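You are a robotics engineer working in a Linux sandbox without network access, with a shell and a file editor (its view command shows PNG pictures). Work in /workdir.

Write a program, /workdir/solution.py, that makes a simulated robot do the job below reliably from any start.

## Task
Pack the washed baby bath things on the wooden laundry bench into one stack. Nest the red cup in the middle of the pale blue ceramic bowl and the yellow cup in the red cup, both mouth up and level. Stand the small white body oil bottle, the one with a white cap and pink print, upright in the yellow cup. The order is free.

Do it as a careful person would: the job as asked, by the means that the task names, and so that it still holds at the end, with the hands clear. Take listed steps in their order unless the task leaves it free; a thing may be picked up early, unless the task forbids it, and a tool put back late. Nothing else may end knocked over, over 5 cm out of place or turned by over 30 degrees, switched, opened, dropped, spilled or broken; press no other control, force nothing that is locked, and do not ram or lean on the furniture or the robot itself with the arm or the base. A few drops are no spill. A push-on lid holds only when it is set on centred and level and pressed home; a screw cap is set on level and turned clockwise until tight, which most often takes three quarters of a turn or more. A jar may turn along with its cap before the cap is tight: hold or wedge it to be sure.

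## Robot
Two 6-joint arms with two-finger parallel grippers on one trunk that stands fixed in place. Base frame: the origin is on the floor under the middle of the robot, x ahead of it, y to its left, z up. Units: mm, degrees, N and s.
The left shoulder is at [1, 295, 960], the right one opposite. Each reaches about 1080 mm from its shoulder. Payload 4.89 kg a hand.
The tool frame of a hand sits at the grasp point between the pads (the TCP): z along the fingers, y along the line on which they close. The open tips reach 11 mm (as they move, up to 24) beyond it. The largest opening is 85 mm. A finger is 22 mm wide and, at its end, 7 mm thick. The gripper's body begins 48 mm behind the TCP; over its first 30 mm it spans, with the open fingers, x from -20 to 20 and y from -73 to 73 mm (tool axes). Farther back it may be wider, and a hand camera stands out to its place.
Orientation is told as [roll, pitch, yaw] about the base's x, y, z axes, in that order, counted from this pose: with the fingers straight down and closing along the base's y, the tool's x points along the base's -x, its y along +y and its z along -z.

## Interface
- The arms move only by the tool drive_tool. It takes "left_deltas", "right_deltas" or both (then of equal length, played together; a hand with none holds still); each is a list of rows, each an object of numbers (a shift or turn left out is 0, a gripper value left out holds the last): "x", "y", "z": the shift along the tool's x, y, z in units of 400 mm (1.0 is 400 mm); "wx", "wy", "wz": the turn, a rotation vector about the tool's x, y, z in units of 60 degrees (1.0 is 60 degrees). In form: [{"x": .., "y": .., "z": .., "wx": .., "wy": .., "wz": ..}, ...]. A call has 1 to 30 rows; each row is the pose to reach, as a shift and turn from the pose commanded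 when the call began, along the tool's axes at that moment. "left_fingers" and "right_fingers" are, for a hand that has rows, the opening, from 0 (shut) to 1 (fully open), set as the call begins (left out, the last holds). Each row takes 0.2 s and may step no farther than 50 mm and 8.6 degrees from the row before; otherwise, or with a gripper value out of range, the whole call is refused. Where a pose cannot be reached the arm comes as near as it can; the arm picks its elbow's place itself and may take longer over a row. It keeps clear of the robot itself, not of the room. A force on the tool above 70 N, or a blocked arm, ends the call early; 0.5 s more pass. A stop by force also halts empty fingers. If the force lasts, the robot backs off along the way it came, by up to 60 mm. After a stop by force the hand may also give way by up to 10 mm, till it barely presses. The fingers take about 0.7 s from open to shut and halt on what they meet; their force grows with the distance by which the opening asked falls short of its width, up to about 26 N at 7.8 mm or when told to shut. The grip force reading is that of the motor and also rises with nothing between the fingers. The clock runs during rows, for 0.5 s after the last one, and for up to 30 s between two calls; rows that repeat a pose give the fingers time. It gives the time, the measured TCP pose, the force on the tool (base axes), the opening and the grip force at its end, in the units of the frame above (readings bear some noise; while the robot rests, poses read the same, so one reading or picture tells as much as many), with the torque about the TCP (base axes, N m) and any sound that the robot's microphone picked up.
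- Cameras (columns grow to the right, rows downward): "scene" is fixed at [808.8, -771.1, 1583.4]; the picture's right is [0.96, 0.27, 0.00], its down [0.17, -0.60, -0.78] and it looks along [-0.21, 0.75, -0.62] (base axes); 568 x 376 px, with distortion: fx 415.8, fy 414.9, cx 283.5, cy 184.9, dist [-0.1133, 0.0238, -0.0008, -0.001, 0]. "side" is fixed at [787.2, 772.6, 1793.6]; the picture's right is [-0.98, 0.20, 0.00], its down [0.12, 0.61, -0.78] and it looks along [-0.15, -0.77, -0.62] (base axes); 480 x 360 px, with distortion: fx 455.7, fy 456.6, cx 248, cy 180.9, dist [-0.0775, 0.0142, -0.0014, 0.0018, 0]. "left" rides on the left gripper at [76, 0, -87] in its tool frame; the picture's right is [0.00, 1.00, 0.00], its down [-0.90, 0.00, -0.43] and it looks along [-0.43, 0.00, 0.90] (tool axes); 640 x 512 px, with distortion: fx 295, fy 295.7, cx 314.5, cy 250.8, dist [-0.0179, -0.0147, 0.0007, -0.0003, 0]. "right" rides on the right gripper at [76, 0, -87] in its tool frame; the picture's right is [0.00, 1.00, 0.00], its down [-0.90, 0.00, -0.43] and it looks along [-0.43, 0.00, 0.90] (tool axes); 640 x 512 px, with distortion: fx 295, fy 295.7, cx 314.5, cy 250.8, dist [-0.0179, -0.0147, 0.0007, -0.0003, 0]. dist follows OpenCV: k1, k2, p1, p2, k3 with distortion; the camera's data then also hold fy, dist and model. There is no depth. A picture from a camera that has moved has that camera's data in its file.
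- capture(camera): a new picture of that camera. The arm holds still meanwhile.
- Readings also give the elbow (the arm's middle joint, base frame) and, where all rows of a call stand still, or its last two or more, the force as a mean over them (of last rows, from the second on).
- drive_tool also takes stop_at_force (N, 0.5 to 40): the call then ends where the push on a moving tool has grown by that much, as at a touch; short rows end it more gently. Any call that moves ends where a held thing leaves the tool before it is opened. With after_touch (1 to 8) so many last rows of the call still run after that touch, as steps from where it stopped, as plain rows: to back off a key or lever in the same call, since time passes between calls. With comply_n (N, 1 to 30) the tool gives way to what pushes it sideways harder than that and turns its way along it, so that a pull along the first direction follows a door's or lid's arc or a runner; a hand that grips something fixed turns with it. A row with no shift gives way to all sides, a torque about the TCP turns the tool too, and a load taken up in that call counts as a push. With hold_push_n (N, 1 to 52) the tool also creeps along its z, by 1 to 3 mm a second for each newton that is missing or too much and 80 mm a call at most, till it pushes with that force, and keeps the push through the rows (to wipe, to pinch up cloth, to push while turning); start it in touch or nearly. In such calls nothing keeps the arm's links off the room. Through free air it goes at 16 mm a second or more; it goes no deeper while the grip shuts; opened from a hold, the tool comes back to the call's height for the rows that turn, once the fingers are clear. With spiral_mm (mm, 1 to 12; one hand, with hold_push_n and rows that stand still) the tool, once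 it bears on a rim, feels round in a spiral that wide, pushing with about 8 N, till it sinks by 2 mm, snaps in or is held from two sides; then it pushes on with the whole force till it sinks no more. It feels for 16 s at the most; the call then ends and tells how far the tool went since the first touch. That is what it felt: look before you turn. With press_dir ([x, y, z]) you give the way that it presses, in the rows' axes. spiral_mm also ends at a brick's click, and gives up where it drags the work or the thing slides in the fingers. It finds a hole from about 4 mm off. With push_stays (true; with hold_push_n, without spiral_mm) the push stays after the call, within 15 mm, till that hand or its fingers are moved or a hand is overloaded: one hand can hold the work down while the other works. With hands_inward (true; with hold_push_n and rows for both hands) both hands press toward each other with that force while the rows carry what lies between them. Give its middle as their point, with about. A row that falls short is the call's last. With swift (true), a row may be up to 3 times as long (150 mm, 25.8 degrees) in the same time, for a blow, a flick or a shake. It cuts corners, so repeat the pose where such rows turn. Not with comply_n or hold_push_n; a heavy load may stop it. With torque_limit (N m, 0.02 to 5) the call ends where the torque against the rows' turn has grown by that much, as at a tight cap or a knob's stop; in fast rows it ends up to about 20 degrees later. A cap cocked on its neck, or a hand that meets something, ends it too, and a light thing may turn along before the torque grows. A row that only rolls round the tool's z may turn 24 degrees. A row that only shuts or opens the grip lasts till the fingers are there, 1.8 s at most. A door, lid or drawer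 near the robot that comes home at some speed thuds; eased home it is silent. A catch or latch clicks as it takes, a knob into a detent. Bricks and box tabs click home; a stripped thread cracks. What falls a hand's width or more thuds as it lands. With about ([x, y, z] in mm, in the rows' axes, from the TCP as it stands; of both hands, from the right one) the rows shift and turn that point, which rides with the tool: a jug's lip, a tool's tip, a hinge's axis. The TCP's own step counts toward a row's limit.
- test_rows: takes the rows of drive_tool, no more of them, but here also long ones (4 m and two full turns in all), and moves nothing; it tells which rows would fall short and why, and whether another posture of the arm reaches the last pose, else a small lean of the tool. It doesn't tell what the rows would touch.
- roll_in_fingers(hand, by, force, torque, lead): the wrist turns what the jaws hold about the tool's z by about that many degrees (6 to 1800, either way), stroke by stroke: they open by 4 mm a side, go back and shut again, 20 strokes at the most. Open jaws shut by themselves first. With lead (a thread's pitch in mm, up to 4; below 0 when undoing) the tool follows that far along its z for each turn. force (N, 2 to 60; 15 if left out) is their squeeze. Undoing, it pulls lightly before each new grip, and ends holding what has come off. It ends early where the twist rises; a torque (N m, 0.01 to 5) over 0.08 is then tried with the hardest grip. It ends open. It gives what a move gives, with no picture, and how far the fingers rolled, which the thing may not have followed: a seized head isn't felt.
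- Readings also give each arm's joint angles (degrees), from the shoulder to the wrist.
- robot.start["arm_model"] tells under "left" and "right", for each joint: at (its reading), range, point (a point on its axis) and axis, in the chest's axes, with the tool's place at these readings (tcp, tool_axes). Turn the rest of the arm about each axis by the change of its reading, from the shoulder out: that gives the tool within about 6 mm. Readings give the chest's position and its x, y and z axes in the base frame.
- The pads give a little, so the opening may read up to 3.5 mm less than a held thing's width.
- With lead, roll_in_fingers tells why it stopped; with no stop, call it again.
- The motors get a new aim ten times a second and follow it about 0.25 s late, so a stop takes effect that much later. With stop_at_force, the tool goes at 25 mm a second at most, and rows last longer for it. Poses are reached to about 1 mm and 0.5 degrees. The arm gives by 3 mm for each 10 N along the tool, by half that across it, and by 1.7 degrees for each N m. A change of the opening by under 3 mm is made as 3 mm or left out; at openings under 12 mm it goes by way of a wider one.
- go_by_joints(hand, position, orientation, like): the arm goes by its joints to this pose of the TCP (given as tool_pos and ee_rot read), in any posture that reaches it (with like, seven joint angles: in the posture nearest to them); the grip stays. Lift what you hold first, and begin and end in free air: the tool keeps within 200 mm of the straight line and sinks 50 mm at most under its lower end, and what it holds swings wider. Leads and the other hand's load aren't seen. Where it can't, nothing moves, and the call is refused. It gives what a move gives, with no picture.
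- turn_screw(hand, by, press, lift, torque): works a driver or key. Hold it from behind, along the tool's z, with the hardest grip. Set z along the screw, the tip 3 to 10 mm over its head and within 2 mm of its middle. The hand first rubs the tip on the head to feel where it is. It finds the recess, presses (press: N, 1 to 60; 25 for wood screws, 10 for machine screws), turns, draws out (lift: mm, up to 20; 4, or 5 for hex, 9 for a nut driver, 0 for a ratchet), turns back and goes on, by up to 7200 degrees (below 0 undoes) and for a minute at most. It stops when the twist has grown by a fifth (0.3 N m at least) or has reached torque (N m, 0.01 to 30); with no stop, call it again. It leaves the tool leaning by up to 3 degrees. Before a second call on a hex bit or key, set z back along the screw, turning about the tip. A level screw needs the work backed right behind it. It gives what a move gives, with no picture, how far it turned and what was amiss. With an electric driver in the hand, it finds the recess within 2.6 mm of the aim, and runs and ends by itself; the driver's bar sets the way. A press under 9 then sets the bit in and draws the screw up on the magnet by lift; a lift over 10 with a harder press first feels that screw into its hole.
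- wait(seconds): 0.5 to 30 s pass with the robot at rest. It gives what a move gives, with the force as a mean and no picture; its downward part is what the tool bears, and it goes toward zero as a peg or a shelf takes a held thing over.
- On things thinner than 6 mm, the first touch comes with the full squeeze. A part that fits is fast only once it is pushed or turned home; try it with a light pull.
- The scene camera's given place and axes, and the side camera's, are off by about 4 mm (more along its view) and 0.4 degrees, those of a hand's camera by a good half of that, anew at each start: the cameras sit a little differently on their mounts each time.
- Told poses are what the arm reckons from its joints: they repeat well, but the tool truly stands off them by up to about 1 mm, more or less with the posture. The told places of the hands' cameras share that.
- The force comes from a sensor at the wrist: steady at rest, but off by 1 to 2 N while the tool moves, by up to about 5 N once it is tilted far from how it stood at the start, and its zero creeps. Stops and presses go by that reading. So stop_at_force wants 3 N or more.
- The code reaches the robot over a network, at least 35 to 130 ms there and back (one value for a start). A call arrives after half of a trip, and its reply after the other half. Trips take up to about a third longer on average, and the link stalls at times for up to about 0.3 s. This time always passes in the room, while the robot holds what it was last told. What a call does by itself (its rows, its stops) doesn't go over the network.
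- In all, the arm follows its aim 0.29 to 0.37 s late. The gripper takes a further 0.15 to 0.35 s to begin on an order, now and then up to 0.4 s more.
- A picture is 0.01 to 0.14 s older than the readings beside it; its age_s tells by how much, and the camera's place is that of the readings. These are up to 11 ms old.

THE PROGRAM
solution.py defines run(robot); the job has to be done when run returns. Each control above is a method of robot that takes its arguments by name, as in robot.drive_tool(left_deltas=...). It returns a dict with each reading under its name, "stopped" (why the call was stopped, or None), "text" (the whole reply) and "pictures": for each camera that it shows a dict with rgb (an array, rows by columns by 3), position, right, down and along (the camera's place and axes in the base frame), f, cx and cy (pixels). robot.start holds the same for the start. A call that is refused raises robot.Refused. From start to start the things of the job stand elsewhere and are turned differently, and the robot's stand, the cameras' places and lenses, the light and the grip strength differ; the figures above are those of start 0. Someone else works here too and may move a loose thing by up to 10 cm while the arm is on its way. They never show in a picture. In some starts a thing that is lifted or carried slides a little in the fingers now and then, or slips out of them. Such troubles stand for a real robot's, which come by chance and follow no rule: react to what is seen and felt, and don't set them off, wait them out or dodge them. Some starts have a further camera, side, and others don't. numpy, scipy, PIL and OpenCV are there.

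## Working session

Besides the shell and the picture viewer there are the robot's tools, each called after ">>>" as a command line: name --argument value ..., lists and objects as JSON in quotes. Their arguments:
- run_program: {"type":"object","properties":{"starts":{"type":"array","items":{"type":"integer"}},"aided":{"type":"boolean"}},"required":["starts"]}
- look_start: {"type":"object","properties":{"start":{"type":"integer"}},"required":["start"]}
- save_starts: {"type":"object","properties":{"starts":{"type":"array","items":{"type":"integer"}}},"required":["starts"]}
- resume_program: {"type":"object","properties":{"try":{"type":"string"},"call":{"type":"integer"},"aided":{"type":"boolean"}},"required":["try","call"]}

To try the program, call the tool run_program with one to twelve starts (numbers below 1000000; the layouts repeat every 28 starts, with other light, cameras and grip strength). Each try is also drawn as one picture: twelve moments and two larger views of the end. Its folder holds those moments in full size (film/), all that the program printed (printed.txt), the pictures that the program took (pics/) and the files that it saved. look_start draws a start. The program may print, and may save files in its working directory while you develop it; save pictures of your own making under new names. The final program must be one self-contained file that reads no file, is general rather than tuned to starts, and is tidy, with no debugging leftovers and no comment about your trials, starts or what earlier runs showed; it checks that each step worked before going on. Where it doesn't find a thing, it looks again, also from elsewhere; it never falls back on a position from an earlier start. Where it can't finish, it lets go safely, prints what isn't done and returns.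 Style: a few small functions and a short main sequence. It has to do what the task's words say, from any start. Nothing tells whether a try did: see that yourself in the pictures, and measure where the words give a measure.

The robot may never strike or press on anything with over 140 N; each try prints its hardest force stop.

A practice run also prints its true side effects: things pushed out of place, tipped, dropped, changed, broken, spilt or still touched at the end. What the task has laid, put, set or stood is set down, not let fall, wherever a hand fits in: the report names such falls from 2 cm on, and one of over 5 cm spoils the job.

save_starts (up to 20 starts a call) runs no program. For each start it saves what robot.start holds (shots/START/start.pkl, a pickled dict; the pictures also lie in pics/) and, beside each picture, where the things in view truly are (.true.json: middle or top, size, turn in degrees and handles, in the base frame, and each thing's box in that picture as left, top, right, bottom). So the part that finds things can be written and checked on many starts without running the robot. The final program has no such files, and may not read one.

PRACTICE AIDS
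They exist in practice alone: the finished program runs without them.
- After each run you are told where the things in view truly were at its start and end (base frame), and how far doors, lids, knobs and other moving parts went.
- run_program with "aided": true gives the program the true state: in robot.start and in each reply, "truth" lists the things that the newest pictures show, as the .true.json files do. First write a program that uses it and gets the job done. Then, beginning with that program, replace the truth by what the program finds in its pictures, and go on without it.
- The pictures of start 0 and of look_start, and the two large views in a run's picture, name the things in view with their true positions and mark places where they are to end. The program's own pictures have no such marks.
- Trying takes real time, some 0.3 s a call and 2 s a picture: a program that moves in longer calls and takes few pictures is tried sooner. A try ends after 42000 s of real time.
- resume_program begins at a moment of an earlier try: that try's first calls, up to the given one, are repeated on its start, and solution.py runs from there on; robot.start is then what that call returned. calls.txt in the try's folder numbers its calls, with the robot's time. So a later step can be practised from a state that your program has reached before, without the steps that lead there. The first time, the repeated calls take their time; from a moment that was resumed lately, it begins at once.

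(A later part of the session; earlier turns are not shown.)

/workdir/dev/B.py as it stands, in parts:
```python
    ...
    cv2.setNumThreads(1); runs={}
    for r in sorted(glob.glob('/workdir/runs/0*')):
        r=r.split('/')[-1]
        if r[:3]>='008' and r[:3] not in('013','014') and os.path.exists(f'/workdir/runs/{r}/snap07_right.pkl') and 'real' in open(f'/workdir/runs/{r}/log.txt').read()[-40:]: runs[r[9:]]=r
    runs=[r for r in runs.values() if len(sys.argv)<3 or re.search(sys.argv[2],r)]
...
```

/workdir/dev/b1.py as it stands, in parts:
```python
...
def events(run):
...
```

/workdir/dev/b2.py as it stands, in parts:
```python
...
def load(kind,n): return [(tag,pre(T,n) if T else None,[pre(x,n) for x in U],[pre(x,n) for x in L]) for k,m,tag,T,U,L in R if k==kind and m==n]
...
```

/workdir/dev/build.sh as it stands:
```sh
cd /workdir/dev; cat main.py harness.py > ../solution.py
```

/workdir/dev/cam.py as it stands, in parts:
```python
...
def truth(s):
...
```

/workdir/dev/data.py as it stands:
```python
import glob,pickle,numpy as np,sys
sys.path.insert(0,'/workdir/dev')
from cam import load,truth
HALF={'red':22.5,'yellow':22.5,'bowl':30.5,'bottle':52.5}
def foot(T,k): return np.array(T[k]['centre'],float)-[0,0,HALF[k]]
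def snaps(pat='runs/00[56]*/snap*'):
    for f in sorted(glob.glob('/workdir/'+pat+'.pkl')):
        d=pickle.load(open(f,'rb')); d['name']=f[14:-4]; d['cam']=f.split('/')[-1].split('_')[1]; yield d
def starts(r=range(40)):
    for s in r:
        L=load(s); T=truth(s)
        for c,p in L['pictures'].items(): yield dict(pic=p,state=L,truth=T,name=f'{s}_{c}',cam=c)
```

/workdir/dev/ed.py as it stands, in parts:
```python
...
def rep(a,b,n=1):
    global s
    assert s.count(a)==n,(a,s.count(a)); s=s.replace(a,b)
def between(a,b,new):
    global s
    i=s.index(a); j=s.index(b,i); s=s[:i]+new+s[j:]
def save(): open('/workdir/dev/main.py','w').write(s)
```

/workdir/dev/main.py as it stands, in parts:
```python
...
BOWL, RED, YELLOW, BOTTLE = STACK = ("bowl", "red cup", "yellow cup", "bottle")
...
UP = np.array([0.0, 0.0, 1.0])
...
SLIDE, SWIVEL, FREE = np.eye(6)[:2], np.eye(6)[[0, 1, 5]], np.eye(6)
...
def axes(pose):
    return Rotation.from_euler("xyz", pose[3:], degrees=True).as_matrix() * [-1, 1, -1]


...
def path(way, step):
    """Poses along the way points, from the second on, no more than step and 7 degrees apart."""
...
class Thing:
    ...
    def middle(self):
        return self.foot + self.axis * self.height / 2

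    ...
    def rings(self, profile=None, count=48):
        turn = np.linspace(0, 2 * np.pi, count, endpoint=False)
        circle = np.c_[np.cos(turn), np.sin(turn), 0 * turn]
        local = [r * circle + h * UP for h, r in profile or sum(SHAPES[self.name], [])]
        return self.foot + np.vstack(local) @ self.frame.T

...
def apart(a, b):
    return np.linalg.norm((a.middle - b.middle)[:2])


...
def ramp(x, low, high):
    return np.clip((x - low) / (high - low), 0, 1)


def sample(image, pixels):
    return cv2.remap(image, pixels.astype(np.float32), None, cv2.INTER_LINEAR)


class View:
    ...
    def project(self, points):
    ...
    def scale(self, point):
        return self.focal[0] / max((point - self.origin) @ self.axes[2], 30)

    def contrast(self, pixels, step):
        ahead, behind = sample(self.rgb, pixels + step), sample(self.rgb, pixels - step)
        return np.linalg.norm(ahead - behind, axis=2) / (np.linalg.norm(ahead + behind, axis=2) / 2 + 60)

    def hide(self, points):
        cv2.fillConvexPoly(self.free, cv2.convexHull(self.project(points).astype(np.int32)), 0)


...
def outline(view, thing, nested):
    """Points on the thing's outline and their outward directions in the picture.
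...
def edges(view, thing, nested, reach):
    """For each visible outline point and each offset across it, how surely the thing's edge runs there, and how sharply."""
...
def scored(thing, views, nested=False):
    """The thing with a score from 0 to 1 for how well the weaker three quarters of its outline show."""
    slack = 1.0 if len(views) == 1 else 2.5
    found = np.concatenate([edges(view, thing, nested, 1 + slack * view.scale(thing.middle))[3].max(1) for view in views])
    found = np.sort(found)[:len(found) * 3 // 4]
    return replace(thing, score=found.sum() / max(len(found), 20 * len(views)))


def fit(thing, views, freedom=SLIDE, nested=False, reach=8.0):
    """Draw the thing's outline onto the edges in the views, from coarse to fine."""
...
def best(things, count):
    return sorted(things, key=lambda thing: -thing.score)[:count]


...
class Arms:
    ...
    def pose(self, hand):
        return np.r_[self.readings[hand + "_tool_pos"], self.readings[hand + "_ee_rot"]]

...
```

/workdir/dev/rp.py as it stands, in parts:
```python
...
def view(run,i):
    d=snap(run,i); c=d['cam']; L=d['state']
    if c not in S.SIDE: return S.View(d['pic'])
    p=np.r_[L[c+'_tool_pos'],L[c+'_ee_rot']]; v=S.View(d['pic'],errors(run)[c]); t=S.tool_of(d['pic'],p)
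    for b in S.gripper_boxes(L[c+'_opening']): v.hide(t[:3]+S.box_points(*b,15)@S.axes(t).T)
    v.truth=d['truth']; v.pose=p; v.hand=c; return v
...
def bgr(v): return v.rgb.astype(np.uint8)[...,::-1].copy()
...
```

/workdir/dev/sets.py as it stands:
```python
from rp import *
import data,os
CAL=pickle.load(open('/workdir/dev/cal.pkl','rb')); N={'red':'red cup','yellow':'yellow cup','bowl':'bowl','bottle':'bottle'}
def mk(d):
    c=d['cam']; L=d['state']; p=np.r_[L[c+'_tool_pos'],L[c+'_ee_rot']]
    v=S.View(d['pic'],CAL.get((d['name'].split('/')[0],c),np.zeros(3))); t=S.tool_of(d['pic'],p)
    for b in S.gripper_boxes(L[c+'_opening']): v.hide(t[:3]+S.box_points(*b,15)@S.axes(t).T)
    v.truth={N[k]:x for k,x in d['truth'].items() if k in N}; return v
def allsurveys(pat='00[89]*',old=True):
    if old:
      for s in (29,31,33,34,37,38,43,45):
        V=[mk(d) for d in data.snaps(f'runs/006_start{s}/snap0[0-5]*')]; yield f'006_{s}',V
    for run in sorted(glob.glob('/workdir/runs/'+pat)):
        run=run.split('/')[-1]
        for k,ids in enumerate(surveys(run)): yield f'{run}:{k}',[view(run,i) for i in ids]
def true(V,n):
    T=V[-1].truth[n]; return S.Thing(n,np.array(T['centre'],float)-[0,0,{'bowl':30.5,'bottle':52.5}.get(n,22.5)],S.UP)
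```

View /workdir/dev/m1.png

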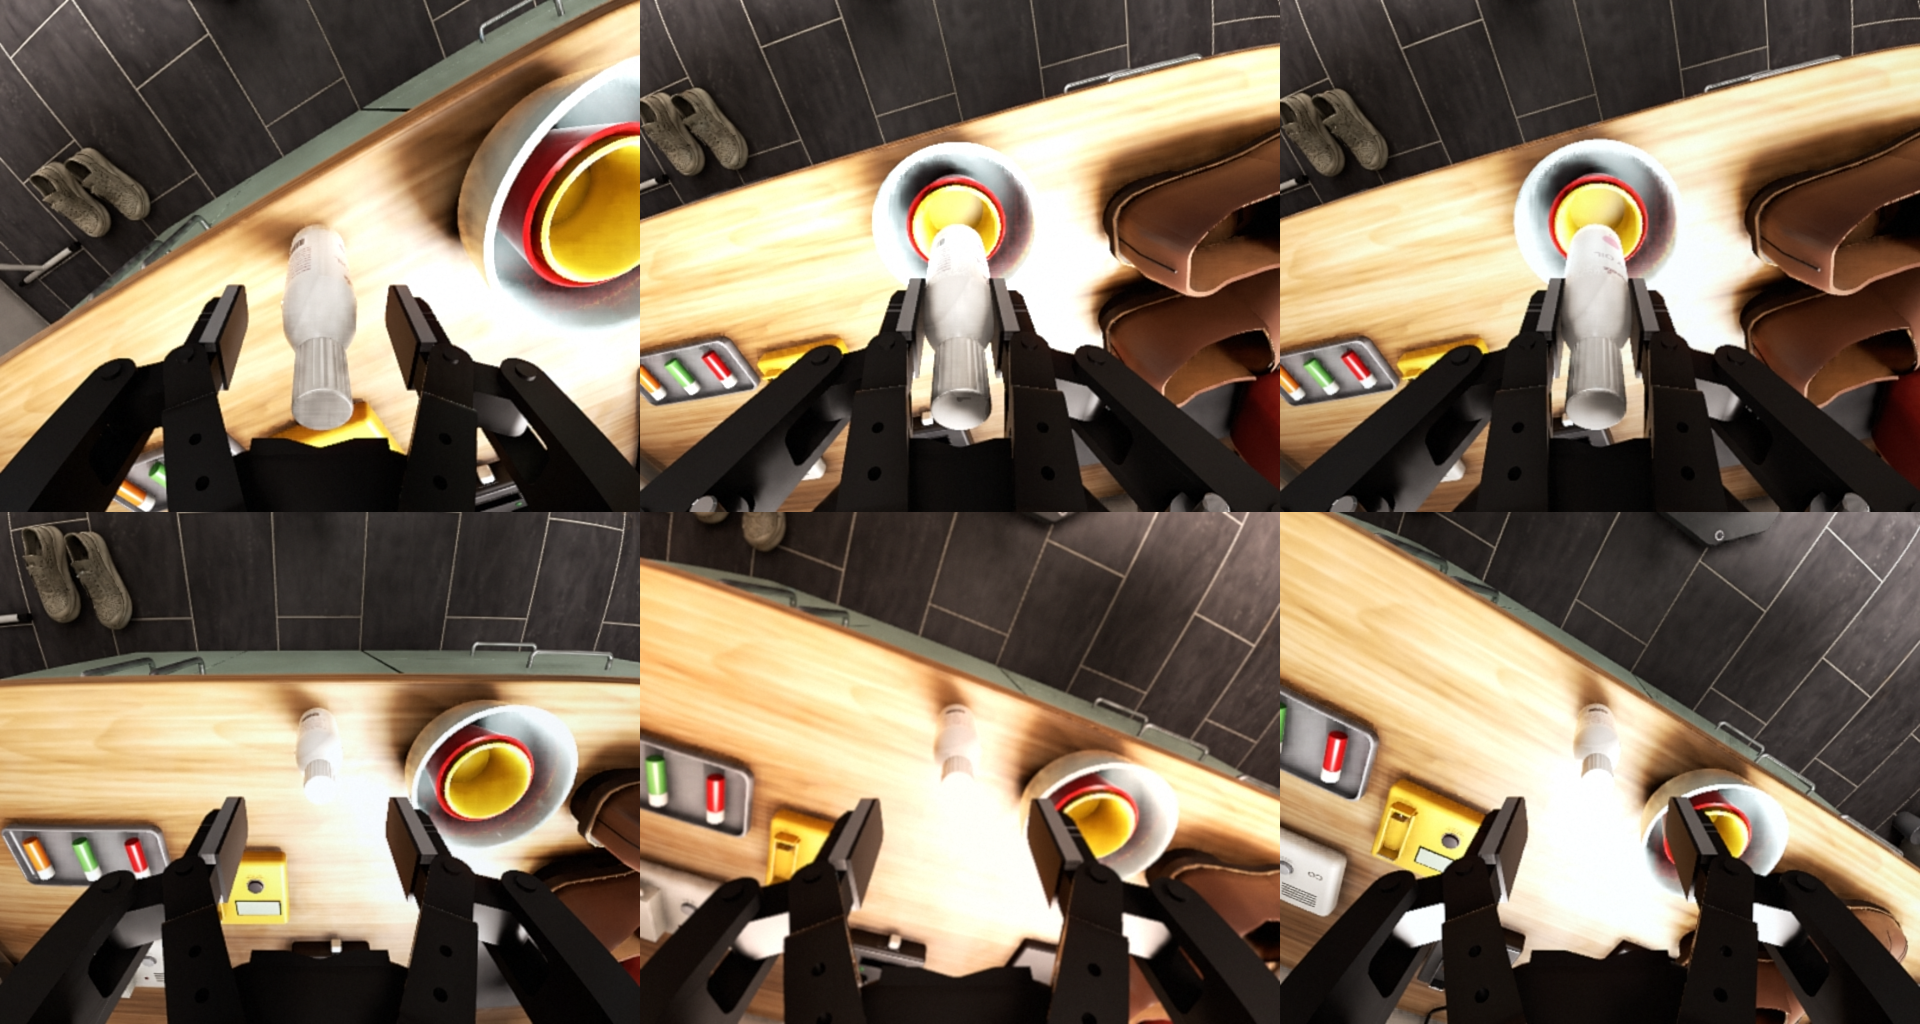

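```bash
cd /workdir/dev; cat > g1.py <<'E'
from sets import *
from main import *
run='018_start180'
for i in (18,34):
    v=view(run,i); v.hide(true([v],BOTTLE).rings()); prev=fit(true([v],BOWL),[v],reach=5); print(i,'bowl',round(prev.score,2))
    for n in STACK[1:3]:
        t=fit(Thing(n,prev.foot+4*UP,UP),[v],nested=True,reach=4); f=fit(t,[v],FREE,nested=True,reach=2); print('  ',n,round(t.score,2),round(apart(t,true([v],n)),1),round(f.tilt,1),round(f.score,2)); prev=t
    P,N,o,su,sh=edges(v,t,True,1+v.scale(t.middle)); print(np.round(su.max(1),1))
for i in (16,25,32,41,48):
    v=view(run,i); t0=true([v],BOTTLE); t=fit(t0,[v],reach=5); print(i,round(t.score,2),round(apart(t,t0),1),round(v.scale(t.middle),2))
    P,N,o,su,sh=edges(v,t,False,1+v.scale(t.middle)); print(np.round(su.max(1)*10).astype(int))
E
python g1.py
```

```text
18 bowl 0.64
   red cup 0.91 2.5 6.7 0.88
   yellow cup 0.33 5.0 16.3 0.48
[0.1 0.2 0.2 0.2 0.2 0.2 0.2 0.2 0.2 0.2 0.2 0.2 0.2 0.2 0.2 0.5 0.7 0.8
 0.8 0.9 0.7 0.8 0.9 0.7 0.6 0.2 0.2 0.2 0.2 0.2 0.2 0.2 0.2 0.2 0.2 0.2
 0.2 0.1 0.5 1.  0.8 1.  1.  0.8 0.9 1.  1.  1.  0.9 1.  1.  0.9 1. ]
34 bowl 0.79
   red cup 0.91 2.3 5.9 0.9
   yellow cup 0.52 4.0 16.4 0.59
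[0.4 0.4 0.4 0.4 0.4 0.4 0.4 0.4 0.4 0.4 0.4 0.4 0.5 0.4 0.7 0.8 0.7 0.7
 0.7 0.7 0.8 0.7 0.7 0.4 0.4 0.4 0.4 0.4 0.4 0.4 0.4 0.4 0.4 0.4 0.4 0.4
 0.7 0.8 0.6 0.7 1.  1.  1.  1.  1.  1.  0.8 1.  1.  1.  1.  0.9 1. ]
16 0.66 1.6 1.43
[ 8  5  9  8  8  6  6  8  5  6  8  9  7  6  4  9  7  7  5  6  6 10  8 10
  7  7 10 10 10 10 10  9 10  8  9 10  7  5  3  4  5  9  9  8  9  8  4  5
  5  5  7  8  9  8  7  9  6  5  5  9  8  8  8  7  8  4  9  6  7  7  5  8
  8]
25 0.48 1.4 1.43
[ 7  7  5  4  4  5  4  4  3  1  1  6 10  8  9 10  9  5  7  7  7 10  6  3
  1  2  1  2  4 10 10  9  9 10  9  9  7  7  8  9  7  3  2  4  4  5  5  7
  6  6  5  4  4  4  5  4  4  7  4  4  4  4  5  6  7  6  8  8  7  5  4  9
  4  4]
32 0.85 1.6 1.44
[ 9  8  8  9 10 10 10  9  7  9  5  7  8  8  8  6  7  9 10 10  9 10 10 10
 10 10 10  9  9  9 10 10 10  9  5  3  4  9 10 10 10  9 10  8 10  9 10 10
  8 10 10  9  8 10  9 10  8 10 10  9  9  9 10 10 10  9  9  8  9  8  8 10
 10]
41 0.45 2.0 1.47
[ 6  6  6  6  6  4  4  4  4  4  4  4  8  9  5  8  7 10 10  8  6  6  9  5
  3  2  1  1  0  1  6  6  9 10 10 10  9  9  7  7  5  3  3  3  1  4  4  6
  8  8  8  8  5  4  4  6  5  4  4  4  4  4  4  4  4  4  4  4  4  4  7  7
  4]
48 0.51 2.1 1.42
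[ 7  7  8  8  8  7  8  8  4  4  4  4  7  6  7  7  7  7  8 10  7  9  9  9
  5  3  1  3  1  0  2  4  9  9 10 10 10 10  9  9  6  5  6  6  4  4  6  6
  7  7  8  5  7  4  6  7  4  6  4  4  4  4  4  4  4  4  4  4  4  4  6  7
  4]
```

```bash
cd /workdir/dev; cat ed.py; python - <<'E'
from ed import rep,between,save
rep('''    colour = 1 - trust * (1 - np.sqrt(tint))
''','''    if nested and thing.name == YELLOW:
        tint = np.maximum(tint, ramp(sample(view.rgb[..., 1], pixels[:, 1:-5]), 225, 245))
    colour = 1 - trust * (1 - np.sqrt(tint))
''')
save()
E
python g1.py | head -12; time python B.py cs
```

```text
s=open('/workdir/dev/main.py').read()
def rep(a,b,n=1):
    global s
    assert s.count(a)==n,(a,s.count(a)); s=s.replace(a,b)
def between(a,b,new):
    global s
    i=s.index(a); j=s.index(b,i); s=s[:i]+new+s[j:]
def save(): open('/workdir/dev/main.py','w').write(s)
18 bowl 0.64
   red cup 0.91 2.5 6.7 0.88
   yellow cup 0.94 2.1 0.4 0.94
[1.  1.  1.  1.  0.8 1.  1.  0.9 1.  1.  1.  0.7 0.9 1.  1.  1.  1.  0.8
 1.  1.  1.  1.  1.  1.  1.  0.9 0.9 1.  0.9 1.  1.  0.9 1.  1.  1.  1.
 1.  1.  0.9 0.8 1.  1.  0.9 1.  1.  1.  1.  1.  0.9 1.  0.9 0.9 1. ]
34 bowl 0.79
   red cup 0.91 2.3 5.9 0.9
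   yellow cup 0.92 2.1 1.3 0.93
[1.  1.  1.  1.  0.9 1.  1.  1.  0.9 0.9 1.  0.9 0.9 0.9 1.  1.  1.  1.
 0.9 1.  1.  1.  1.  0.8 0.9 1.  1.  0.9 0.8 1.  1.  1.  0.9 0.8 1.  1.
 1.  1.  0.9 0.9 0.9 0.8 0.9 1.  1.  0.9 1.  1.  0.9 0.9 1.  0.8 0.8]
68 runs
after  bottle absent n= 68 med 0.13 p5 0.23 worst 0.26(15_162:15) 0.24(16_171:22)
after  bottle top    n= 67 med 0.89 p5 0.80 worst 0.74(12_114:26) 0.75(16_161:20) | err 1.0 3.3(17_177:19) tilt 10(09_103:19)
after  bowl          n=203 med 0.95 p5 0.85 worst 0.68(12_114:26) 0.77(18_180:15) | err 1.1 3.0(16_159:19)
after  bowl   rival  n=203 med 0.07 p5 0.26 worst 0.39(12_116:11) 0.35(16_172:11)
after  red cu top    n= 68 med 0.92 p5 0.90 worst 0.88(18_180:11) 0.89(15_154:18) | err 1.2 3.2(09_104:18) tilt 4(08_33:11)
after  red cu under  n=135 med 0.65 p5 0.52 worst 0.36(08_33:19) 0.44(16_173:27) | err 1.0 2.6(16_159:19)
after  yellow absent n= 68 med 0.00 p5 0.00 worst 0.00(08_33:11) 0.00(09_100:11)
after  yellow top    n= 68 med 0.93 p5 0.88 worst 0.78(12_116:22) 0.78(16_161:16) | err 1.1 2.9(15_155:15) tilt 3(18_180:15)
after  yellow under  n= 67 med 0.70 p5 0.65 worst 0.59(18_187:26) 0.60(15_153:19) | err 1.2 5.4(09_103:19)
hover  bowl          n=204 med 0.95 p5 0.87 worst 0.65(18_180:18) 0.75(18_180:10) | err 1.1 3.0(16_159:18)
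hover  bowl   rival  n=204 med 0.06 p5 0.25 worst 0.39(16_163:18) 0.37(16_163:14)
hover  red cu top    n= 66 med 0.90 p5 0.87 worst 0.83(18_187:21) 0.85(17_174:14) | err 1.0 2.6(09_103:14) tilt 11(16_161:14)
hover  red cu under  n= 69 med 0.76 p5 0.54 worst 0.46(08_33:18) 0.49(09_103:18) | err 1.1 2.6(16_159:18)
hover  yellow top    n= 69 med 0.93 p5 0.88 worst 0.80(18_187:25) 0.83(12_118:18) | err 1.1 4.0(12_118:18) tilt 8(10_109:18)
load   bottle        n= 65 med 0.85 p5 0.77 worst 0.72(16_163:18) 0.74(18_187:25) | err 1.4 5.0(10_111:25) tilt 6(18_187:25)
load   red cu        n= 67 med 0.91 p5 0.81 worst 0.78(18_180:10) 0.78(18_187:17) | err 1.2 6.9(12_116:10) tilt 6(12_116:10)
load   yellow        n= 65 med 0.79 p5 0.74 worst 0.61(18_180:14) 0.72(18_187:21) | err 1.5 3.5(18_192:21) tilt 3(18_187:21)
loose  bottle        n= 68 med 0.74 p5 0.62 worst 0.53(16_161/0) 0.53(12_116/0) | err 1.8 4.8(09_103/0)
loose  bowl          n= 68 med 0.96 p5 0.93 worst 0.76(18_180/0) 0.91(18_178/0) | err 1.4 3.0(18_188/0)
loose  red cu        n= 68 med 0.84 p5 0.74 worst 0.69(16_172/0) 0.71(12_120/0) | err 1.6 3.9(18_180/0)
loose  yellow        n= 68 med 0.86 p5 0.77 worst 0.66(18_178/0) 0.67(18_180/0) | err 1.4 3.2(10_112/0)
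sight  bottle        n=154 med 0.86 p5 0.69 worst 0.45(18_180:41) 0.48(18_180:25) | err 1.2 6.9(12_120:17)
sight  bottle rival  n=154 med 0.28 p5 0.45 worst 0.56(12_118:17) 0.51(10_108:25)
sight  red cu        n=138 med 0.88 p5 0.76 worst 0.57(10_115:16) 0.64(18_192:16) | err 1.2 2.9(09_104:15)
sight  red cu rival  n=138 med 0.17 p5 0.31 worst 0.37(09_106:16) 0.36(12_114:16)
sight  yellow        n=137 med 0.90 p5 0.79 worst 0.67(18_180:12) 0.71(18_180:13) | err 1.0 2.8(17_185:19)
sight  yellow rival  n=137 med 0.11 p5 0.21 worst 0.40(12_114:19) 0.31(12_116:20)
survey bottle absent n= 11 med 0.08 p5 0.12 worst 0.12(18_180/2) 0.11(12_119/1)
survey bottle top    n= 66 med 0.78 p5 0.61 worst 0.51(12_123/1) 0.58(15_153/1) | err 1.3 3.0(16_165/1) tilt 5(15_155/1)
survey bowl          n=172 med 0.95 p5 0.87 worst 0.76(18_180/0) 0.83(18_180/2) | err 1.5 4.0(18_187/2)
survey red cu absent n= 90 med 0.00 p5 0.20 worst 0.40(18_180/0) 0.24(16_168/1)
survey red cu top    n=  5 med 0.93 p5 0.90 worst 0.90(10_111/1) 0.90(15_160/1) | err 1.3 3.7(15_160/1) tilt 7(12_116/1)
survey red cu under  n= 77 med 0.48 p5 0.36 worst 0.31(09_104/2) 0.34(18_188/1) | err 1.7 5.4(17_174/1)
survey yellow absent n=  5 med 0.00 p5 0.00 worst 0.00(10_111/1) 0.00(12_116/1)
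survey yellow top    n= 11 med 0.89 p5 0.85 worst 0.83(18_180/3) 0.86(18_180/2) | err 1.7 2.8(18_180/1) tilt 2(09_100/1)
survey yellow under  n= 66 med 0.60 p5 0.45 worst 0.37(17_176/2) 0.39(17_174/1) | err 1.2 3.5(18_195/2)
real	1m49.526s
user	3m27.457s
sys	0m6.151s
```

```bash
cd /workdir/dev; python - <<'E'
from ed import rep,between,save
between('def edges(','def scored(','''def tint(view, thing, nested, pixels):
    """How well the colours fit the thing, for each offset across its outline."""
    like = view.likeness[thing.name]
    inside = np.maximum(sample(like, pixels[:, :-6]), sample(like, pixels[:, 1:-5]))
    # Glare bleaches a cup's rim; the colour of its body makes up for that, as does the red round a nested one.
    if thing.name in (RED, YELLOW):
        body = (0.7 * pixels.mean(1) + 0.3 * pixels.mean((0, 1)))[None]
        share = (sample(like, body) * sample(view.free, body)).sum() / (sample(view.free, body).sum() + 1)
        inside = np.maximum(inside, 0.6 * ramp(share, 0.15, 0.5))
    if thing.name == YELLOW and nested:
        bright = ramp(sample(view.rgb[..., 1], pixels[:, 1:-5]), 225, 245)
        inside = np.maximum(inside, bright * sample(view.likeness[RED], pixels[:, 6:]))
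    return inside


def edges(view, thing, nested, reach):
    """For each visible outline point and each offset across it, how surely the thing's edge runs there, and how sharply."""
    points, normals = outline(view, thing, nested)
    offsets = np.arange(-int(reach) - 3, int(reach) + 4.0)
    pixels = view.project(points)[:, None] + offsets[:, None] * normals[:, None]
    outside, free = sample(view.likeness[thing.name], pixels[:, 6:]), sample(view.free, pixels)
    across, along = (view.contrast(pixels[:, 3:-3], way[:, None]) for way in (normals, normals[:, ::-1] * [-1, 1]))
    # The bottle's white is a poor guide, and none at all in the shade of the hand.
    trust = 1.0 if thing.name != BOTTLE else 0.5 * (view.scale(thing.middle) < 1.1)
    colour = 1 - trust * (1 - np.sqrt(tint(view, thing, nested, pixels)))
    sure = across**2 / (across**2 + 10 * along**2 + 0.015**2) * colour * free[:, :-6] * free[:, 6:]
    sharp = sure * across / (across + 0.1) * (1 - 0.6 * trust * outside**2)
    # Where both sides are bleached, the picture speaks neither for nor against a pale thing.
    bleached = (sample(view.rgb, pixels[:, np.abs(offsets) <= 3]).mean(2).min(1) > 225) & (thing.name != RED)
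    sure[bleached] = np.maximum(sure[bleached], 0.45)
    seen = (free[:, np.abs(offsets) == 3] > 0.99).all(1)
    return points[seen], normals[seen], offsets[3:-3], sure[seen], sharp[seen]


''')
rep('(0.45 if upright and thing.name != BOTTLE else 0.53)','(0.43 if upright else 0.53)')
save()
E
python g1.py | grep -E "bowl|cup"; time python B.py cs
```

```text
18 bowl 0.64
   red cup 0.91 2.5 6.7 0.88
   yellow cup 0.92 2.2 0.3 0.93
34 bowl 0.79
   red cup 0.91 2.3 5.9 0.9
   yellow cup 0.9 2.2 1.0 0.9
68 runs
after  bottle absent n= 68 med 0.13 p5 0.23 worst 0.25(15_162:15) 0.24(16_171:22)
after  bottle top    n= 67 med 0.89 p5 0.80 worst 0.74(12_114:26) 0.75(16_161:20) | err 1.0 3.3(17_177:19) tilt 10(09_103:19)
after  bowl          n=203 med 0.95 p5 0.85 worst 0.68(12_114:26) 0.77(18_180:15) | err 1.1 3.0(16_159:19)
after  bowl   rival  n=203 med 0.07 p5 0.26 worst 0.39(12_116:11) 0.35(16_172:11)
after  red cu top    n= 68 med 0.92 p5 0.90 worst 0.88(18_180:11) 0.89(15_154:18) | err 1.2 3.2(09_104:18) tilt 4(08_33:11)
after  red cu under  n=135 med 0.65 p5 0.51 worst 0.36(08_33:19) 0.44(16_173:27) | err 1.0 2.6(16_159:19)
after  yellow absent n= 68 med 0.00 p5 0.00 worst 0.00(08_33:11) 0.00(09_100:11)
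after  yellow top    n= 68 med 0.91 p5 0.82 worst 0.78(12_116:22) 0.78(16_161:16) | err 1.1 2.9(15_155:15) tilt 4(18_180:15)
after  yellow under  n= 67 med 0.70 p5 0.64 worst 0.59(18_187:26) 0.60(15_153:19) | err 1.2 5.5(09_103:19)
hover  bowl          n=204 med 0.95 p5 0.87 worst 0.65(18_180:18) 0.75(18_180:10) | err 1.1 3.0(16_159:18)
hover  bowl   rival  n=204 med 0.06 p5 0.25 worst 0.39(16_163:18) 0.37(16_163:14)
hover  red cu top    n= 66 med 0.90 p5 0.87 worst 0.83(18_187:21) 0.85(17_174:14) | err 1.0 2.6(09_103:14) tilt 11(16_161:14)
hover  red cu under  n= 69 med 0.76 p5 0.54 worst 0.46(08_33:18) 0.49(09_103:18) | err 1.1 2.6(16_159:18)
hover  yellow top    n= 69 med 0.92 p5 0.86 worst 0.80(18_187:25) 0.82(12_118:18) | err 1.1 4.1(12_118:18) tilt 8(10_109:18)
load   bottle        n= 65 med 0.85 p5 0.77 worst 0.72(16_163:18) 0.74(18_187:25) | err 1.4 5.0(10_111:25) tilt 6(18_187:25)
load   red cu        n= 67 med 0.91 p5 0.81 worst 0.78(18_180:10) 0.78(18_187:17) | err 1.2 6.9(12_116:10) tilt 6(12_116:10)
load   yellow        n= 65 med 0.79 p5 0.74 worst 0.61(18_180:14) 0.72(18_187:21) | err 1.5 3.5(18_192:21) tilt 3(18_187:21)
loose  bottle        n= 68 med 0.74 p5 0.62 worst 0.53(16_161/0) 0.53(12_116/0) | err 1.8 4.8(09_103/0)
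loose  bowl          n= 68 med 0.96 p5 0.93 worst 0.76(18_180/0) 0.91(18_178/0) | err 1.4 3.0(18_188/0)
loose  red cu        n= 68 med 0.84 p5 0.74 worst 0.68(16_172/0) 0.71(12_116/0) | err 1.6 3.9(18_180/0)
loose  yellow        n= 68 med 0.86 p5 0.77 worst 0.66(18_178/0) 0.67(18_180/0) | err 1.4 3.2(10_112/0)
sight  bottle        n=154 med 0.86 p5 0.69 worst 0.45(18_180:41) 0.48(18_180:25) | err 1.2 6.9(12_120:17)
sight  bottle rival  n=154 med 0.28 p5 0.45 worst 0.56(12_118:17) 0.51(10_108:25)
sight  red cu        n=138 med 0.88 p5 0.76 worst 0.57(10_115:16) 0.59(18_192:16) | err 1.2 2.9(09_104:15)
sight  red cu rival  n=138 med 0.16 p5 0.30 worst 0.37(09_106:16) 0.36(12_114:16)
sight  yellow        n=137 med 0.90 p5 0.79 worst 0.67(18_180:12) 0.71(18_180:13) | err 1.0 2.8(17_185:19)
sight  yellow rival  n=137 med 0.11 p5 0.21 worst 0.40(12_114:19) 0.31(12_116:20)
survey bottle absent n= 11 med 0.08 p5 0.12 worst 0.13(18_180/2) 0.11(12_119/1)
survey bottle top    n= 66 med 0.78 p5 0.61 worst 0.51(12_123/1) 0.58(15_153/1) | err 1.3 3.0(16_165/1) tilt 5(15_155/1)
survey bowl          n=172 med 0.95 p5 0.87 worst 0.76(18_180/0) 0.83(18_180/2) | err 1.5 4.0(18_187/2)
survey red cu absent n= 90 med 0.00 p5 0.00 worst 0.00(08_33/0) 0.00(09_100/0)
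survey red cu top    n=  5 med 0.93 p5 0.90 worst 0.90(10_111/1) 0.90(15_160/1) | err 1.3 3.7(15_160/1) tilt 7(12_116/1)
survey red cu under  n= 77 med 0.46 p5 0.34 worst 0.30(09_104/2) 0.33(18_188/1) | err 1.7 5.4(17_174/1)
survey yellow absent n=  5 med 0.00 p5 0.00 worst 0.00(10_111/1) 0.00(12_116/1)
survey yellow top    n= 11 med 0.89 p5 0.79 worst 0.79(18_180/3) 0.80(18_180/2) | err 1.7 2.9(18_180/1) tilt 2(09_100/1)
survey yellow under  n= 66 med 0.60 p5 0.45 worst 0.37(17_176/2) 0.39(17_174/1) | err 1.2 3.5(18_195/2)
real	1m38.437s
user	3m10.193s
sys	0m4.443s
```

```bash
cd /workdir; grep -E '^(survey|plan_transfer|!!|lower|sight|watch_|mount|  +\*)|snap' runs/018_start195/log.txt | cut -c1-260 | tail -28; sh dev/build.sh; cp dev/main.py dev/main_v8.py
```

```text
          * yellow cup [713.0, -24.0, 943.0, 5]
lower (True, 13.7, [712.5, -26.5, 953.5, -0.0, -7.7, 15.0])
          * yellow cup [710.0, -22.0, 932.0, 2]
          * yellow cup [710.0, -20.0, 931.0, 0]
   67 snap23 right
watch_stack ['bowl@[710.0, -23.0, 930.0] tilt 0 sc 0.96 err [-0.2, -0.6, 0.5]', 'red cup@[710.0, -21.0, 926.0] tilt 0 sc 0.77 err [0.5, -0.1, -0.5]', 'yellow cup@[709.0, -21.0, 930.0] tilt 0 sc 0.90 err [-0.8, -1.1, -0.5]']
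plan_transfer ('bottle', 'right', 3.8, [936.0, -245.0, 976.0, 0.0, -15.0, 10.0], None, 'grip', 68, -15.0, 'room', 23.6)
   70 snap24 right
sight bottle@[940.0, -244.0, 955.0] tilt 0 sc 0.80 err [-2.0, -1.3, 0.5]
   72 snap25 right
sight bottle@[940.0, -244.0, 955.0] tilt 0 sc 0.79 err [-2.5, -1.0, 0.5]
          * bottle [942.0, -244.0, 1031.0, 7]
          * bottle [711.0, -20.0, 1042.0, 8]
   76 snap26 right
watch_load bottle@[709.0, -20.0, 1046.0] tilt 0 sc 0.00 err [-1.6, -0.4, 1.1]
watch_stack ['bowl@[710.0, -23.0, 930.0] tilt 0 sc 0.95 err [-0.2, -0.9, 0.5]', 'red cup@[710.0, -21.0, 926.0] tilt 0 sc 0.88 err [0.7, -0.5, -0.5]', 'yellow cup@[709.0, -22.0, 930.0] tilt 0 sc 0.87 err [-1.1, -1.5, -0.5]']
          * bottle [711.0, -21.0, 966.0, 9]
lower (True, 5.9, [707.0, -22.0, 987.5, 0.0, -15.0, 15.0])
          * bottle [704.0, -24.0, 964.0, 0]
   80 snap27 right
watch_stack ['bowl@[710.0, -23.0, 930.0] tilt 0 sc 0.97 err [-0.3, -1.0, 0.5]', 'red cup@[710.0, -21.0, 926.0] tilt 0 sc 0.72 err [0.8, -0.5, -0.5]', 'yellow cup@[709.0, -22.0, 930.0] tilt 0 sc 0.70 err [-0.7, -1.7, -0.5]', 'bottle@[704.0, -25.0, 967.0] tilt 0
   84 snap28 left
   86 snap29 left
   88 snap30 left
   91 snap31 right
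   93 snap32 right
   95 snap33 right
survey (['bowl', 'red cup', 'yellow cup', 'bottle'], ['bowl@[708.0, -24.0, 930.0] tilt 0 sc 0.95 err [-2.1, -1.7, 0.5]', 'red cup@[707.0, -22.0, 926.0] tilt 0 sc 0.47 err [-2.0, -0.7, -0.5]', 'yellow cup@[707.0, -23.0, 930.0] tilt 0 sc 0.56 err [-2.5, -2.6, -0
```

```bash
cd /workdir/dev; cat l4.py; grep -E '^(survey|plan_transfer|!!|lower|sight|watch_|mount|  +\*)|snap' ../runs/018_start195/log.txt | cut -c1-200 | sed -n 18,48p; cat > g2.py <<'E'
from sets import *
from main import *
run='018_start195'
v=view(run,26); pose=v.pose; x,y,z=axes(pose).T
F=np.array([[*y,0,0,0],[*x,0,0,0],[*z,0,0,0],[0,0,0,*y]])
t=Thing(BOTTLE,np.array([709,-20,1046-55.]),UP); print(v.truth[BOTTLE])
still=fit(t,[v],F[:1],reach=1.5); print('still',still.score)
S_=[fit(replace(still,foot=still.foot+r*UP),[v],F,reach=4) for r in (7,0,-7,-14)]
for s in S_: print(s.middle.round(1),s.axis.round(3),round(s.tilt,1),round(s.score,2))
im=cv2.resize(bgr(v),None,fx=3,fy=3,interpolation=cv2.INTER_CUBIC)
for th,c in ((still,(0,0,255)),(best(S_,1)[0],(0,255,0))):
    for p in v.project(outline(v,th,False)[0]): cv2.circle(im,tuple((p*3+1).astype(int).tolist()),2,c,-1)
cv2.imwrite('m1.png',im[450:1400,600:1350])
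E
python g2.py
```

```text
import pickle,numpy as np
R=pickle.load(open('l3.pkl','rb'))
def ev(st,fk,ratio,floor,add=0):
    rows=[]
    for n in ('red cup','yellow cup','bottle'):
        row=[]
        for case in ((0,0),(8,0),(15,0),(-8,0),(0,10),(0,-10),(5,20),(5,-20)):
            X=[r[5] for r in R if r[1]==n and r[3:5]==case]; bad=0; acc=0
            for d in X:
                a=d[fk][0]>max(ratio*d[st][0]+add,floor); o=d[fk] if a else d['s0']; acc+=a
                bad+= o[1]>5 or abs(o[2])>9 or o[3]>7
            row.append(f'{bad:3d}({acc:2d})')
        print(f'  {n:10s} {len(X)}',' '.join(row))
for a in (('s0','f3',1.25,.3),('sy','f4',1.25,.5),('sy','f4',1.4,.5),('s1','f4',1.15,.5),('s1','f4',1.25,.5),('s1','f4',1.1,.6)):
    print(a); ev(*a)
for n in ('red cup','yellow cup','bottle'):
    X=[r[5] for r in R if r[1]==n and r[3:5]==(0,0)]
    for k in ('s0','sy','s1','f3','f4'): A=np.array([d[k] for d in X]); print(n,k,'score',np.percentile(A[:,0],[0,5,50]).round(2),'xy',np.percentile(A[:,1],[50,95,100]).round(1),'z',np.percentile(A[:,2],[0,50,100]).round(1),'tilt',np.percentile(A[:,3],[50,95,100]).round(1))
   28 snap10 left
   30 snap11 left
   33 snap12 right
   35 snap13 right
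   37 snap14 right
survey (['bowl'], ['bowl@[709.0, -25.0, 930.0] tilt 0 sc 0.97 err [-2.4, -1.9, 0.5]', 'bottle@[938.0, -245.0, 955.0] tilt 0 sc 0.78 err [-4.1, -1.5, 0.5]', 'yellow cup@[713.0, -411.0, 922.0] tilt 0 sc
plan_transfer ('red cup', 'right', 3.5, [802.0, 78.0, 948.0, 0.0, -20.0, 70.0], None, 'grip', 45, -20.0, 'room', 18.7)
   42 snap15 right
sight red cup@[805.0, 80.0, 922.0] tilt 0 sc 0.86 err [-0.3, -0.0, -0.5]
   44 snap16 right
sight red cup@[805.0, 80.0, 922.0] tilt 0 sc 0.87 err [-0.2, 0.5, -0.5]
          * red cup [805.0, 80.0, 968.0, 0]
          * red cup [710.0, -25.0, 1013.0, 0]
   48 snap17 right
watch_load red cup@[709.0, -26.0, 1012.0] tilt 0 sc 0.00 err [-1.0, -0.6, -0.8]
watch_stack ['bowl@[711.0, -24.0, 930.0] tilt 0 sc 0.94 err [-0.4, -1.0, 0.5]']
          * red cup [712.0, -23.0, 927.0, 0]
lower (True, 0.1, [709.5, -24.3, 952.0, 0.0, -20.0, 15.0])
   52 snap18 right
watch_stack ['bowl@[711.0, -24.0, 930.0] tilt 0 sc 0.95 err [-0.3, -1.4, 0.5]', 'red cup@[712.0, -25.0, 926.0] tilt 0 sc 0.93 err [-0.1, -0.6, -0.5]']
plan_transfer ('yellow cup', 'right', 0.3, [712.0, -411.0, 951.0, 0.0, -10.0, -10.0], None, 'grip', 45, -10.0, 'room', 40.3)
   55 snap19 right
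sight yellow cup@[713.0, -411.0, 922.0] tilt 0 sc 0.94 err [-0.4, -0.5, -0.5]
   57 snap20 right
sight yellow cup@[713.0, -411.0, 922.0] tilt 0 sc 0.91 err [-0.2, -0.6, -0.5]
          * yellow cup [714.0, -411.0, 968.0, 0]
          * yellow cup [710.0, -22.0, 1018.0, 5]
   61 snap21 right
watch_load yellow cup@[708.0, -22.0, 1020.0] tilt 2 sc 0.72 err [-1.6, -0.5, 1.6]
watch_stack ['bowl@[711.0, -24.0, 930.0] tilt 0 sc 0.94 err [-0.4, -1.4, 0.5]', 'red cup@[711.0, -25.0, 926.0] tilt 0 sc 0.93 err [-0.6, -0.7, -0.5]']
          * yellow cup [713.0, -25.0, 1011.0, 5]
{'name': 'travel bottle', 'centre': [711.0, -20.0, 1042.0], 'size': [32.0, 32.0, 105.0], 'yaw': -85.0, 'tilt': 8, 'foot_top_z': [987.0, 1097.0]}
still 0.7795192936192388
[ 711.9  -20.2 1044.5] [0.128 0.035 0.991] 7.6 0.87
[ 711.9  -20.2 1044.5] [0.129 0.035 0.991] 7.7 0.86
[ 713.8  -19.6 1041.5] [0.142 0.038 0.989] 8.4 0.85
[ 708.7  -21.  1031.6] [-0.077 -0.021  0.997] 4.6 0.64
```

View /workdir/dev/m1.png

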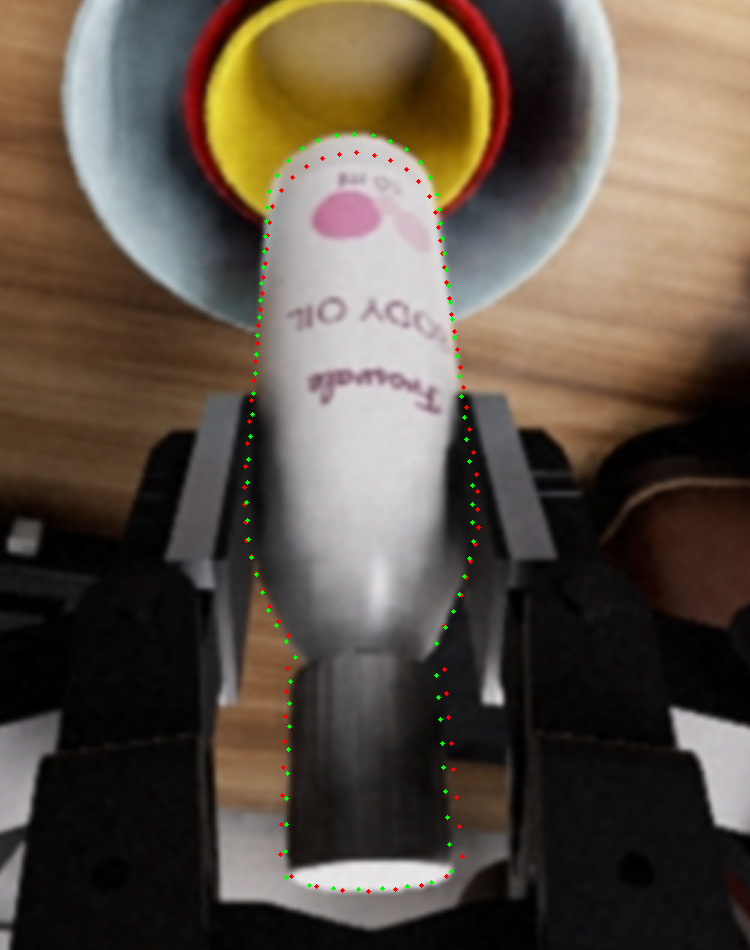

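```bash
cd /workdir/dev; cat l3.py; cat b1.py | head -30
```

```text
from sets import *
from main import *
from multiprocessing import Pool
EV=pickle.load(open('l2.pkl','rb')); seen=set(); E=[]
for e in EV:
    if (e[0],e[2]) in seen or e[5]>2.5 or np.abs(e[4][[0,2]]).max()>2.6: continue
    seen.add((e[0],e[2])); E.append(e)
def job(e):
    run,n,i0,i=e[:4]; v0=view(run,i0); v=view(run,i)
    if v0.truth[n]['tilt']>1: return []
    t0=true([v0],n); b=fit(t0,[v0],reach=4)
    if apart(b,t0)>4: b=t0
    b=b.in_tool(v0.pose); b=replace(b,foot=b.foot*[1,0,1]).in_base(v.pose)
    x,y,z=axes(v.pose).T; h={BOTTLE:68}.get(n,42); pin=b.foot+h*b.axis
    out=[]
    for dz,rot in ((0,0),(8,0),(15,0),(-8,0),(0,10),(0,-10),(5,20),(5,-20)):
        ax=Rotation.from_rotvec(y*np.radians(rot)).apply(b.axis); s=replace(b,foot=pin-h*ax+dz*UP,axis=ax)
        F3=np.array([[*x,0,0,0],[*z,0,0,0],[0,0,0,*y]]); F4=np.vstack([F3,[*y,0,0,0]])
        r={}
        r['s0']=scored(s,[v]); r['s1']=fit(s,[v],FREE[:3],reach=1.2); r['sy']=fit(s,[v],F4[3:],reach=1.5)
        r['f3']=best([fit(replace(s,foot=s.foot+k*UP),[v],F3,reach=4) for k in (7,0,-7,-14)],1)[0]
        r['f4']=best([fit(replace(s,foot=s.foot+k*UP),[v],F4,reach=4) for k in (7,0,-7,-14)],1)[0]
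        out.append((run,n,i,dz,rot,{k:(float(t.score),np.linalg.norm((t.foot-b.foot)[:2]),(t.foot-b.foot)[2],np.degrees(np.arccos(min(t.axis@b.axis,1))),np.linalg.norm(t.middle-s.middle)) for k,t in r.items()}))
    return out
if __name__=='__main__':
    cv2.setNumThreads(1); print(len(E))
    with Pool(2) as p: R=sum(p.map(job,E),[])
    pickle.dump(R,open('l3.pkl','wb'))
# collect profiles: kind, name, tag, true profiles, rival profiles
from sets import *
from dataclasses import replace
import sys
def prof(vs,t,nested=False):
    out=[]
    for v in vs:
        pts,n=S.outline(v,t,nested); reach=1+(1 if len(vs)==1 else 2.5)*v.scale(t.middle)
        off=np.arange(-int(reach)-3,int(reach)+4.); px=v.project(pts)[:,None]+off[:,None]*n[:,None]; tg=np.c_[-n[:,1],n[:,0]][:,None]
        c,f=(S.sample(i,px) for i in (v.rgb,v.free)); d=S.sample(v.rgb,px+tg)-S.sample(v.rgb,px-tg); seen=(f[:,np.abs(off)==3]>.99).all(1)
        if seen.any(): out.append((c[seen].astype(np.float16),d[seen].astype(np.float16),f[seen].astype(np.float16)))
    return out
def events(run):
    last=None;k=0
    for l in open(f'/workdir/runs/{run}/log.txt'):
        m=re.search(r'snap(\d+)',l)
        if m: last=int(m[1])
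        if l.startswith('plan_transfer'): k=0
        m=re.match(r'(?:!! )?sight (?:the )?(bottle|red cup|yellow cup)',l)
        if m: k+=1; yield f'sight{k}',m[1],last
        m=re.match(r'watch_load (bottle|red cup|yellow cup)',l)
        if m: yield 'load',m[1],last
        if 'watch_stack' in l: yield 'stack',None,last
if __name__=='__main__':
  R=[]; rng=np.random.default_rng(0)
  if sys.argv[1]=='s':
    for tag,V in allsurveys('0[01][089]*'):
        vs=[V[i] for i in (0,2,3,5)]
        for n in S.STACK:
            if V[-1].truth[n]['tilt']>5: continue
```

```bash
cd /workdir/dev; cat > l5.py <<'E'
from sets import *
from b1 import events
from main import *
from multiprocessing import Pool
CASES=((0,0),(6,0),(12,0),(-6,0),(0,7),(0,-7),(0,13),(0,-13),(4,20),(4,-20))
def job(run):
    out=[]; rng=np.random.default_rng(1)
    for kind,n,i in [e for e in events(run) if e[0]=='load' and e[2]<45]:
        v=view(run,i); T=v.truth
        if T[n]['tilt']>1 or v.pose[4]>26: continue
        b=true([v],n); x,y,z=axes(v.pose).T; h={BOTTLE:68}.get(n,42); pin=b.foot+h*b.axis
        F=np.array([[*y,0,0,0],[*x,0,0,0],[*z,0,0,0],[0,0,0,*y]])
        for dz,rot in CASES:
            ax=Rotation.from_rotvec(y*np.radians(rot)).apply(b.axis); s=replace(b,foot=pin-h*ax+dz*UP+rng.normal(0,.8)*x,axis=ax)
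            st=fit(s,[v],F[:1],reach=1.5); f=best([fit(replace(st,foot=st.foot+k*UP),[v],F,reach=4) for k in (7,0,-7,-14)],1)[0]
            out.append((run,n,i,dz,rot,[(float(t.score),np.linalg.norm((t.foot-b.foot)[:2]),(t.foot-b.foot)[2],t.tilt) for t in (st,f)]))
    return out
if __name__=='__main__':
    cv2.setNumThreads(1); runs={}
    for r in sorted(glob.glob('/workdir/runs/0*')):
        r=r.split('/')[-1]
        if r[:3]>='008' and r[:3] not in('013','014') and os.path.exists(f'/workdir/runs/{r}/snap07_right.pkl') and 'real' in open(f'/workdir/runs/{r}/log.txt').read()[-40:]: runs[r[9:]]=r
    with Pool(2) as p: R=sum(p.map(job,list(runs.values()),1),[])
    pickle.dump(R,open('l5.pkl','wb'))
E
time python l5.py; cat > l6.py <<'E'
import pickle,numpy as np
from l5 import CASES
R=pickle.load(open('l5.pkl','rb')); print(CASES)
for n in ('red cup','yellow cup','bottle'):
    print(n)
    for ratio in (1.0,1.04,1.08,1.12,1.18,1.25):
        row=[]
        for c in CASES:
            X=np.array([r[5] for r in R if r[1]==n and r[3:5]==c]); a=X[:,1,0]>np.maximum(ratio*X[:,0,0],.45); o=np.where(a[:,None],X[:,1],X[:,0])
            row.append(f'{((o[:,1]>5.5)|(abs(o[:,2])>8)|(o[:,3]>6.5)).sum():2d}({a.sum():2d})')
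        print(f'  {ratio:.2f} n={len(X)}',' '.join(row))
    X=np.array([r[5] for r in R if r[1]==n and r[3:5]==(0,0)])
    for k in (0,1): print('   xy',np.percentile(X[:,k,1],[50,95,100]).round(1),'z',np.percentile(X[:,k,2],[0,50,100]).round(1),'tilt',np.percentile(X[:,k,3],[50,95,100]).round(1))
E
python l6.py
```

```text
((0, 0), (6, 0), (12, 0), (-6, 0), (0, 7), (0, -7), (0, 13), (0, -13), (4, 20), (4, -20))
red cup
  1.00 n=64  0(41)  0(64)  0(64)  0(64)  0(64)  0(64)  0(64)  0(64)  0(64)  4(64)
  1.04 n=64  0( 4)  0(64)  0(64)  0(63)  1(63)  0(64)  0(64)  0(64)  0(64)  4(64)
  1.08 n=64  0( 0)  0(64)  0(64)  0(63)  1(63)  0(64)  0(64)  0(64)  0(64)  4(64)
  1.12 n=64  0( 0)  0(64)  0(64)  0(63)  1(63)  1(63)  1(63)  0(64)  0(64)  4(64)
  1.18 n=64  0( 0)  0(64)  0(64)  0(61)  1(63)  6(58)  1(63)  0(64)  0(64)  4(64)
  1.25 n=64  0( 0)  0(64)  0(64)  0(60)  4(60) 11(53)  1(63)  0(64)  0(64)  4(62)
   xy [0.8 1.7 2.1] z [-0.3 -0.1  0.1] tilt [0. 0. 0.]
   xy [1.2 2.  2.5] z [-2.3 -0.4  1.6] tilt [0.8 1.7 2.4]
yellow cup
  1.00 n=64  0(23)  0(64)  0(64)  0(64)  0(64)  0(64)  0(64)  0(64)  0(64)  6(64)
  1.04 n=64  0( 2)  0(64)  0(64)  0(63)  2(62)  2(62)  0(64)  0(64)  0(64)  6(64)
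  1.08 n=64  0( 0)  0(64)  0(64)  0(62)  7(57)  4(60)  0(64)  0(64)  0(64)  6(64)
  1.12 n=64  0( 0)  0(64)  0(64)  0(61) 12(52)  6(58)  0(64)  0(64)  0(64)  6(64)
  1.18 n=64  0( 0)  0(64)  0(64)  0(59) 21(43)  8(56)  0(64)  0(64)  0(64)  6(63)
  1.25 n=64  0( 0)  0(64)  0(64)  0(57) 25(39) 12(52)  0(64)  0(64)  0(64)  6(61)
   xy [0.6 1.5 3.1] z [-0.1 -0.   0. ] tilt [0. 0. 0.]
   xy [1.5 2.4 3.5] z [-1.6  0.7  2. ] tilt [1.1 2.  3.3]
bottle
  1.00 n=63  0(34)  0(63)  2(63)  0(63)  2(62)  3(60) 11(63)  2(62) 17(63) 29(62)
  1.04 n=63  0(12)  0(63)  2(63)  0(63)  5(59)  5(58) 11(63)  5(59) 17(63) 29(60)
  1.08 n=63  0( 3)  0(62)  2(63)  0(63)  6(58) 14(49) 11(63)  8(56) 17(62) 29(59)
  1.12 n=63  0( 0)  0(62)  2(63)  0(63)  8(56) 26(37) 11(63) 16(47) 17(62) 29(58)
  1.18 n=63  0( 0)  0(60)  2(63)  0(62) 13(51) 39(24) 11(63) 28(35) 17(62) 29(54)
  1.25 n=63  0( 0)  0(49)  3(62)  0(59) 26(38) 45(18) 11(62) 35(28) 17(62) 29(50)
   xy [0.5 1.7 2.2] z [-0. -0.  0.] tilt [0. 0. 0.]
   xy [1.3 2.7 5. ] z [-7.6 -0.6  2.4] tilt [1.4 3.5 6.3]
real	1m17.499s
user	2m28.948s
sys	0m3.900s
```

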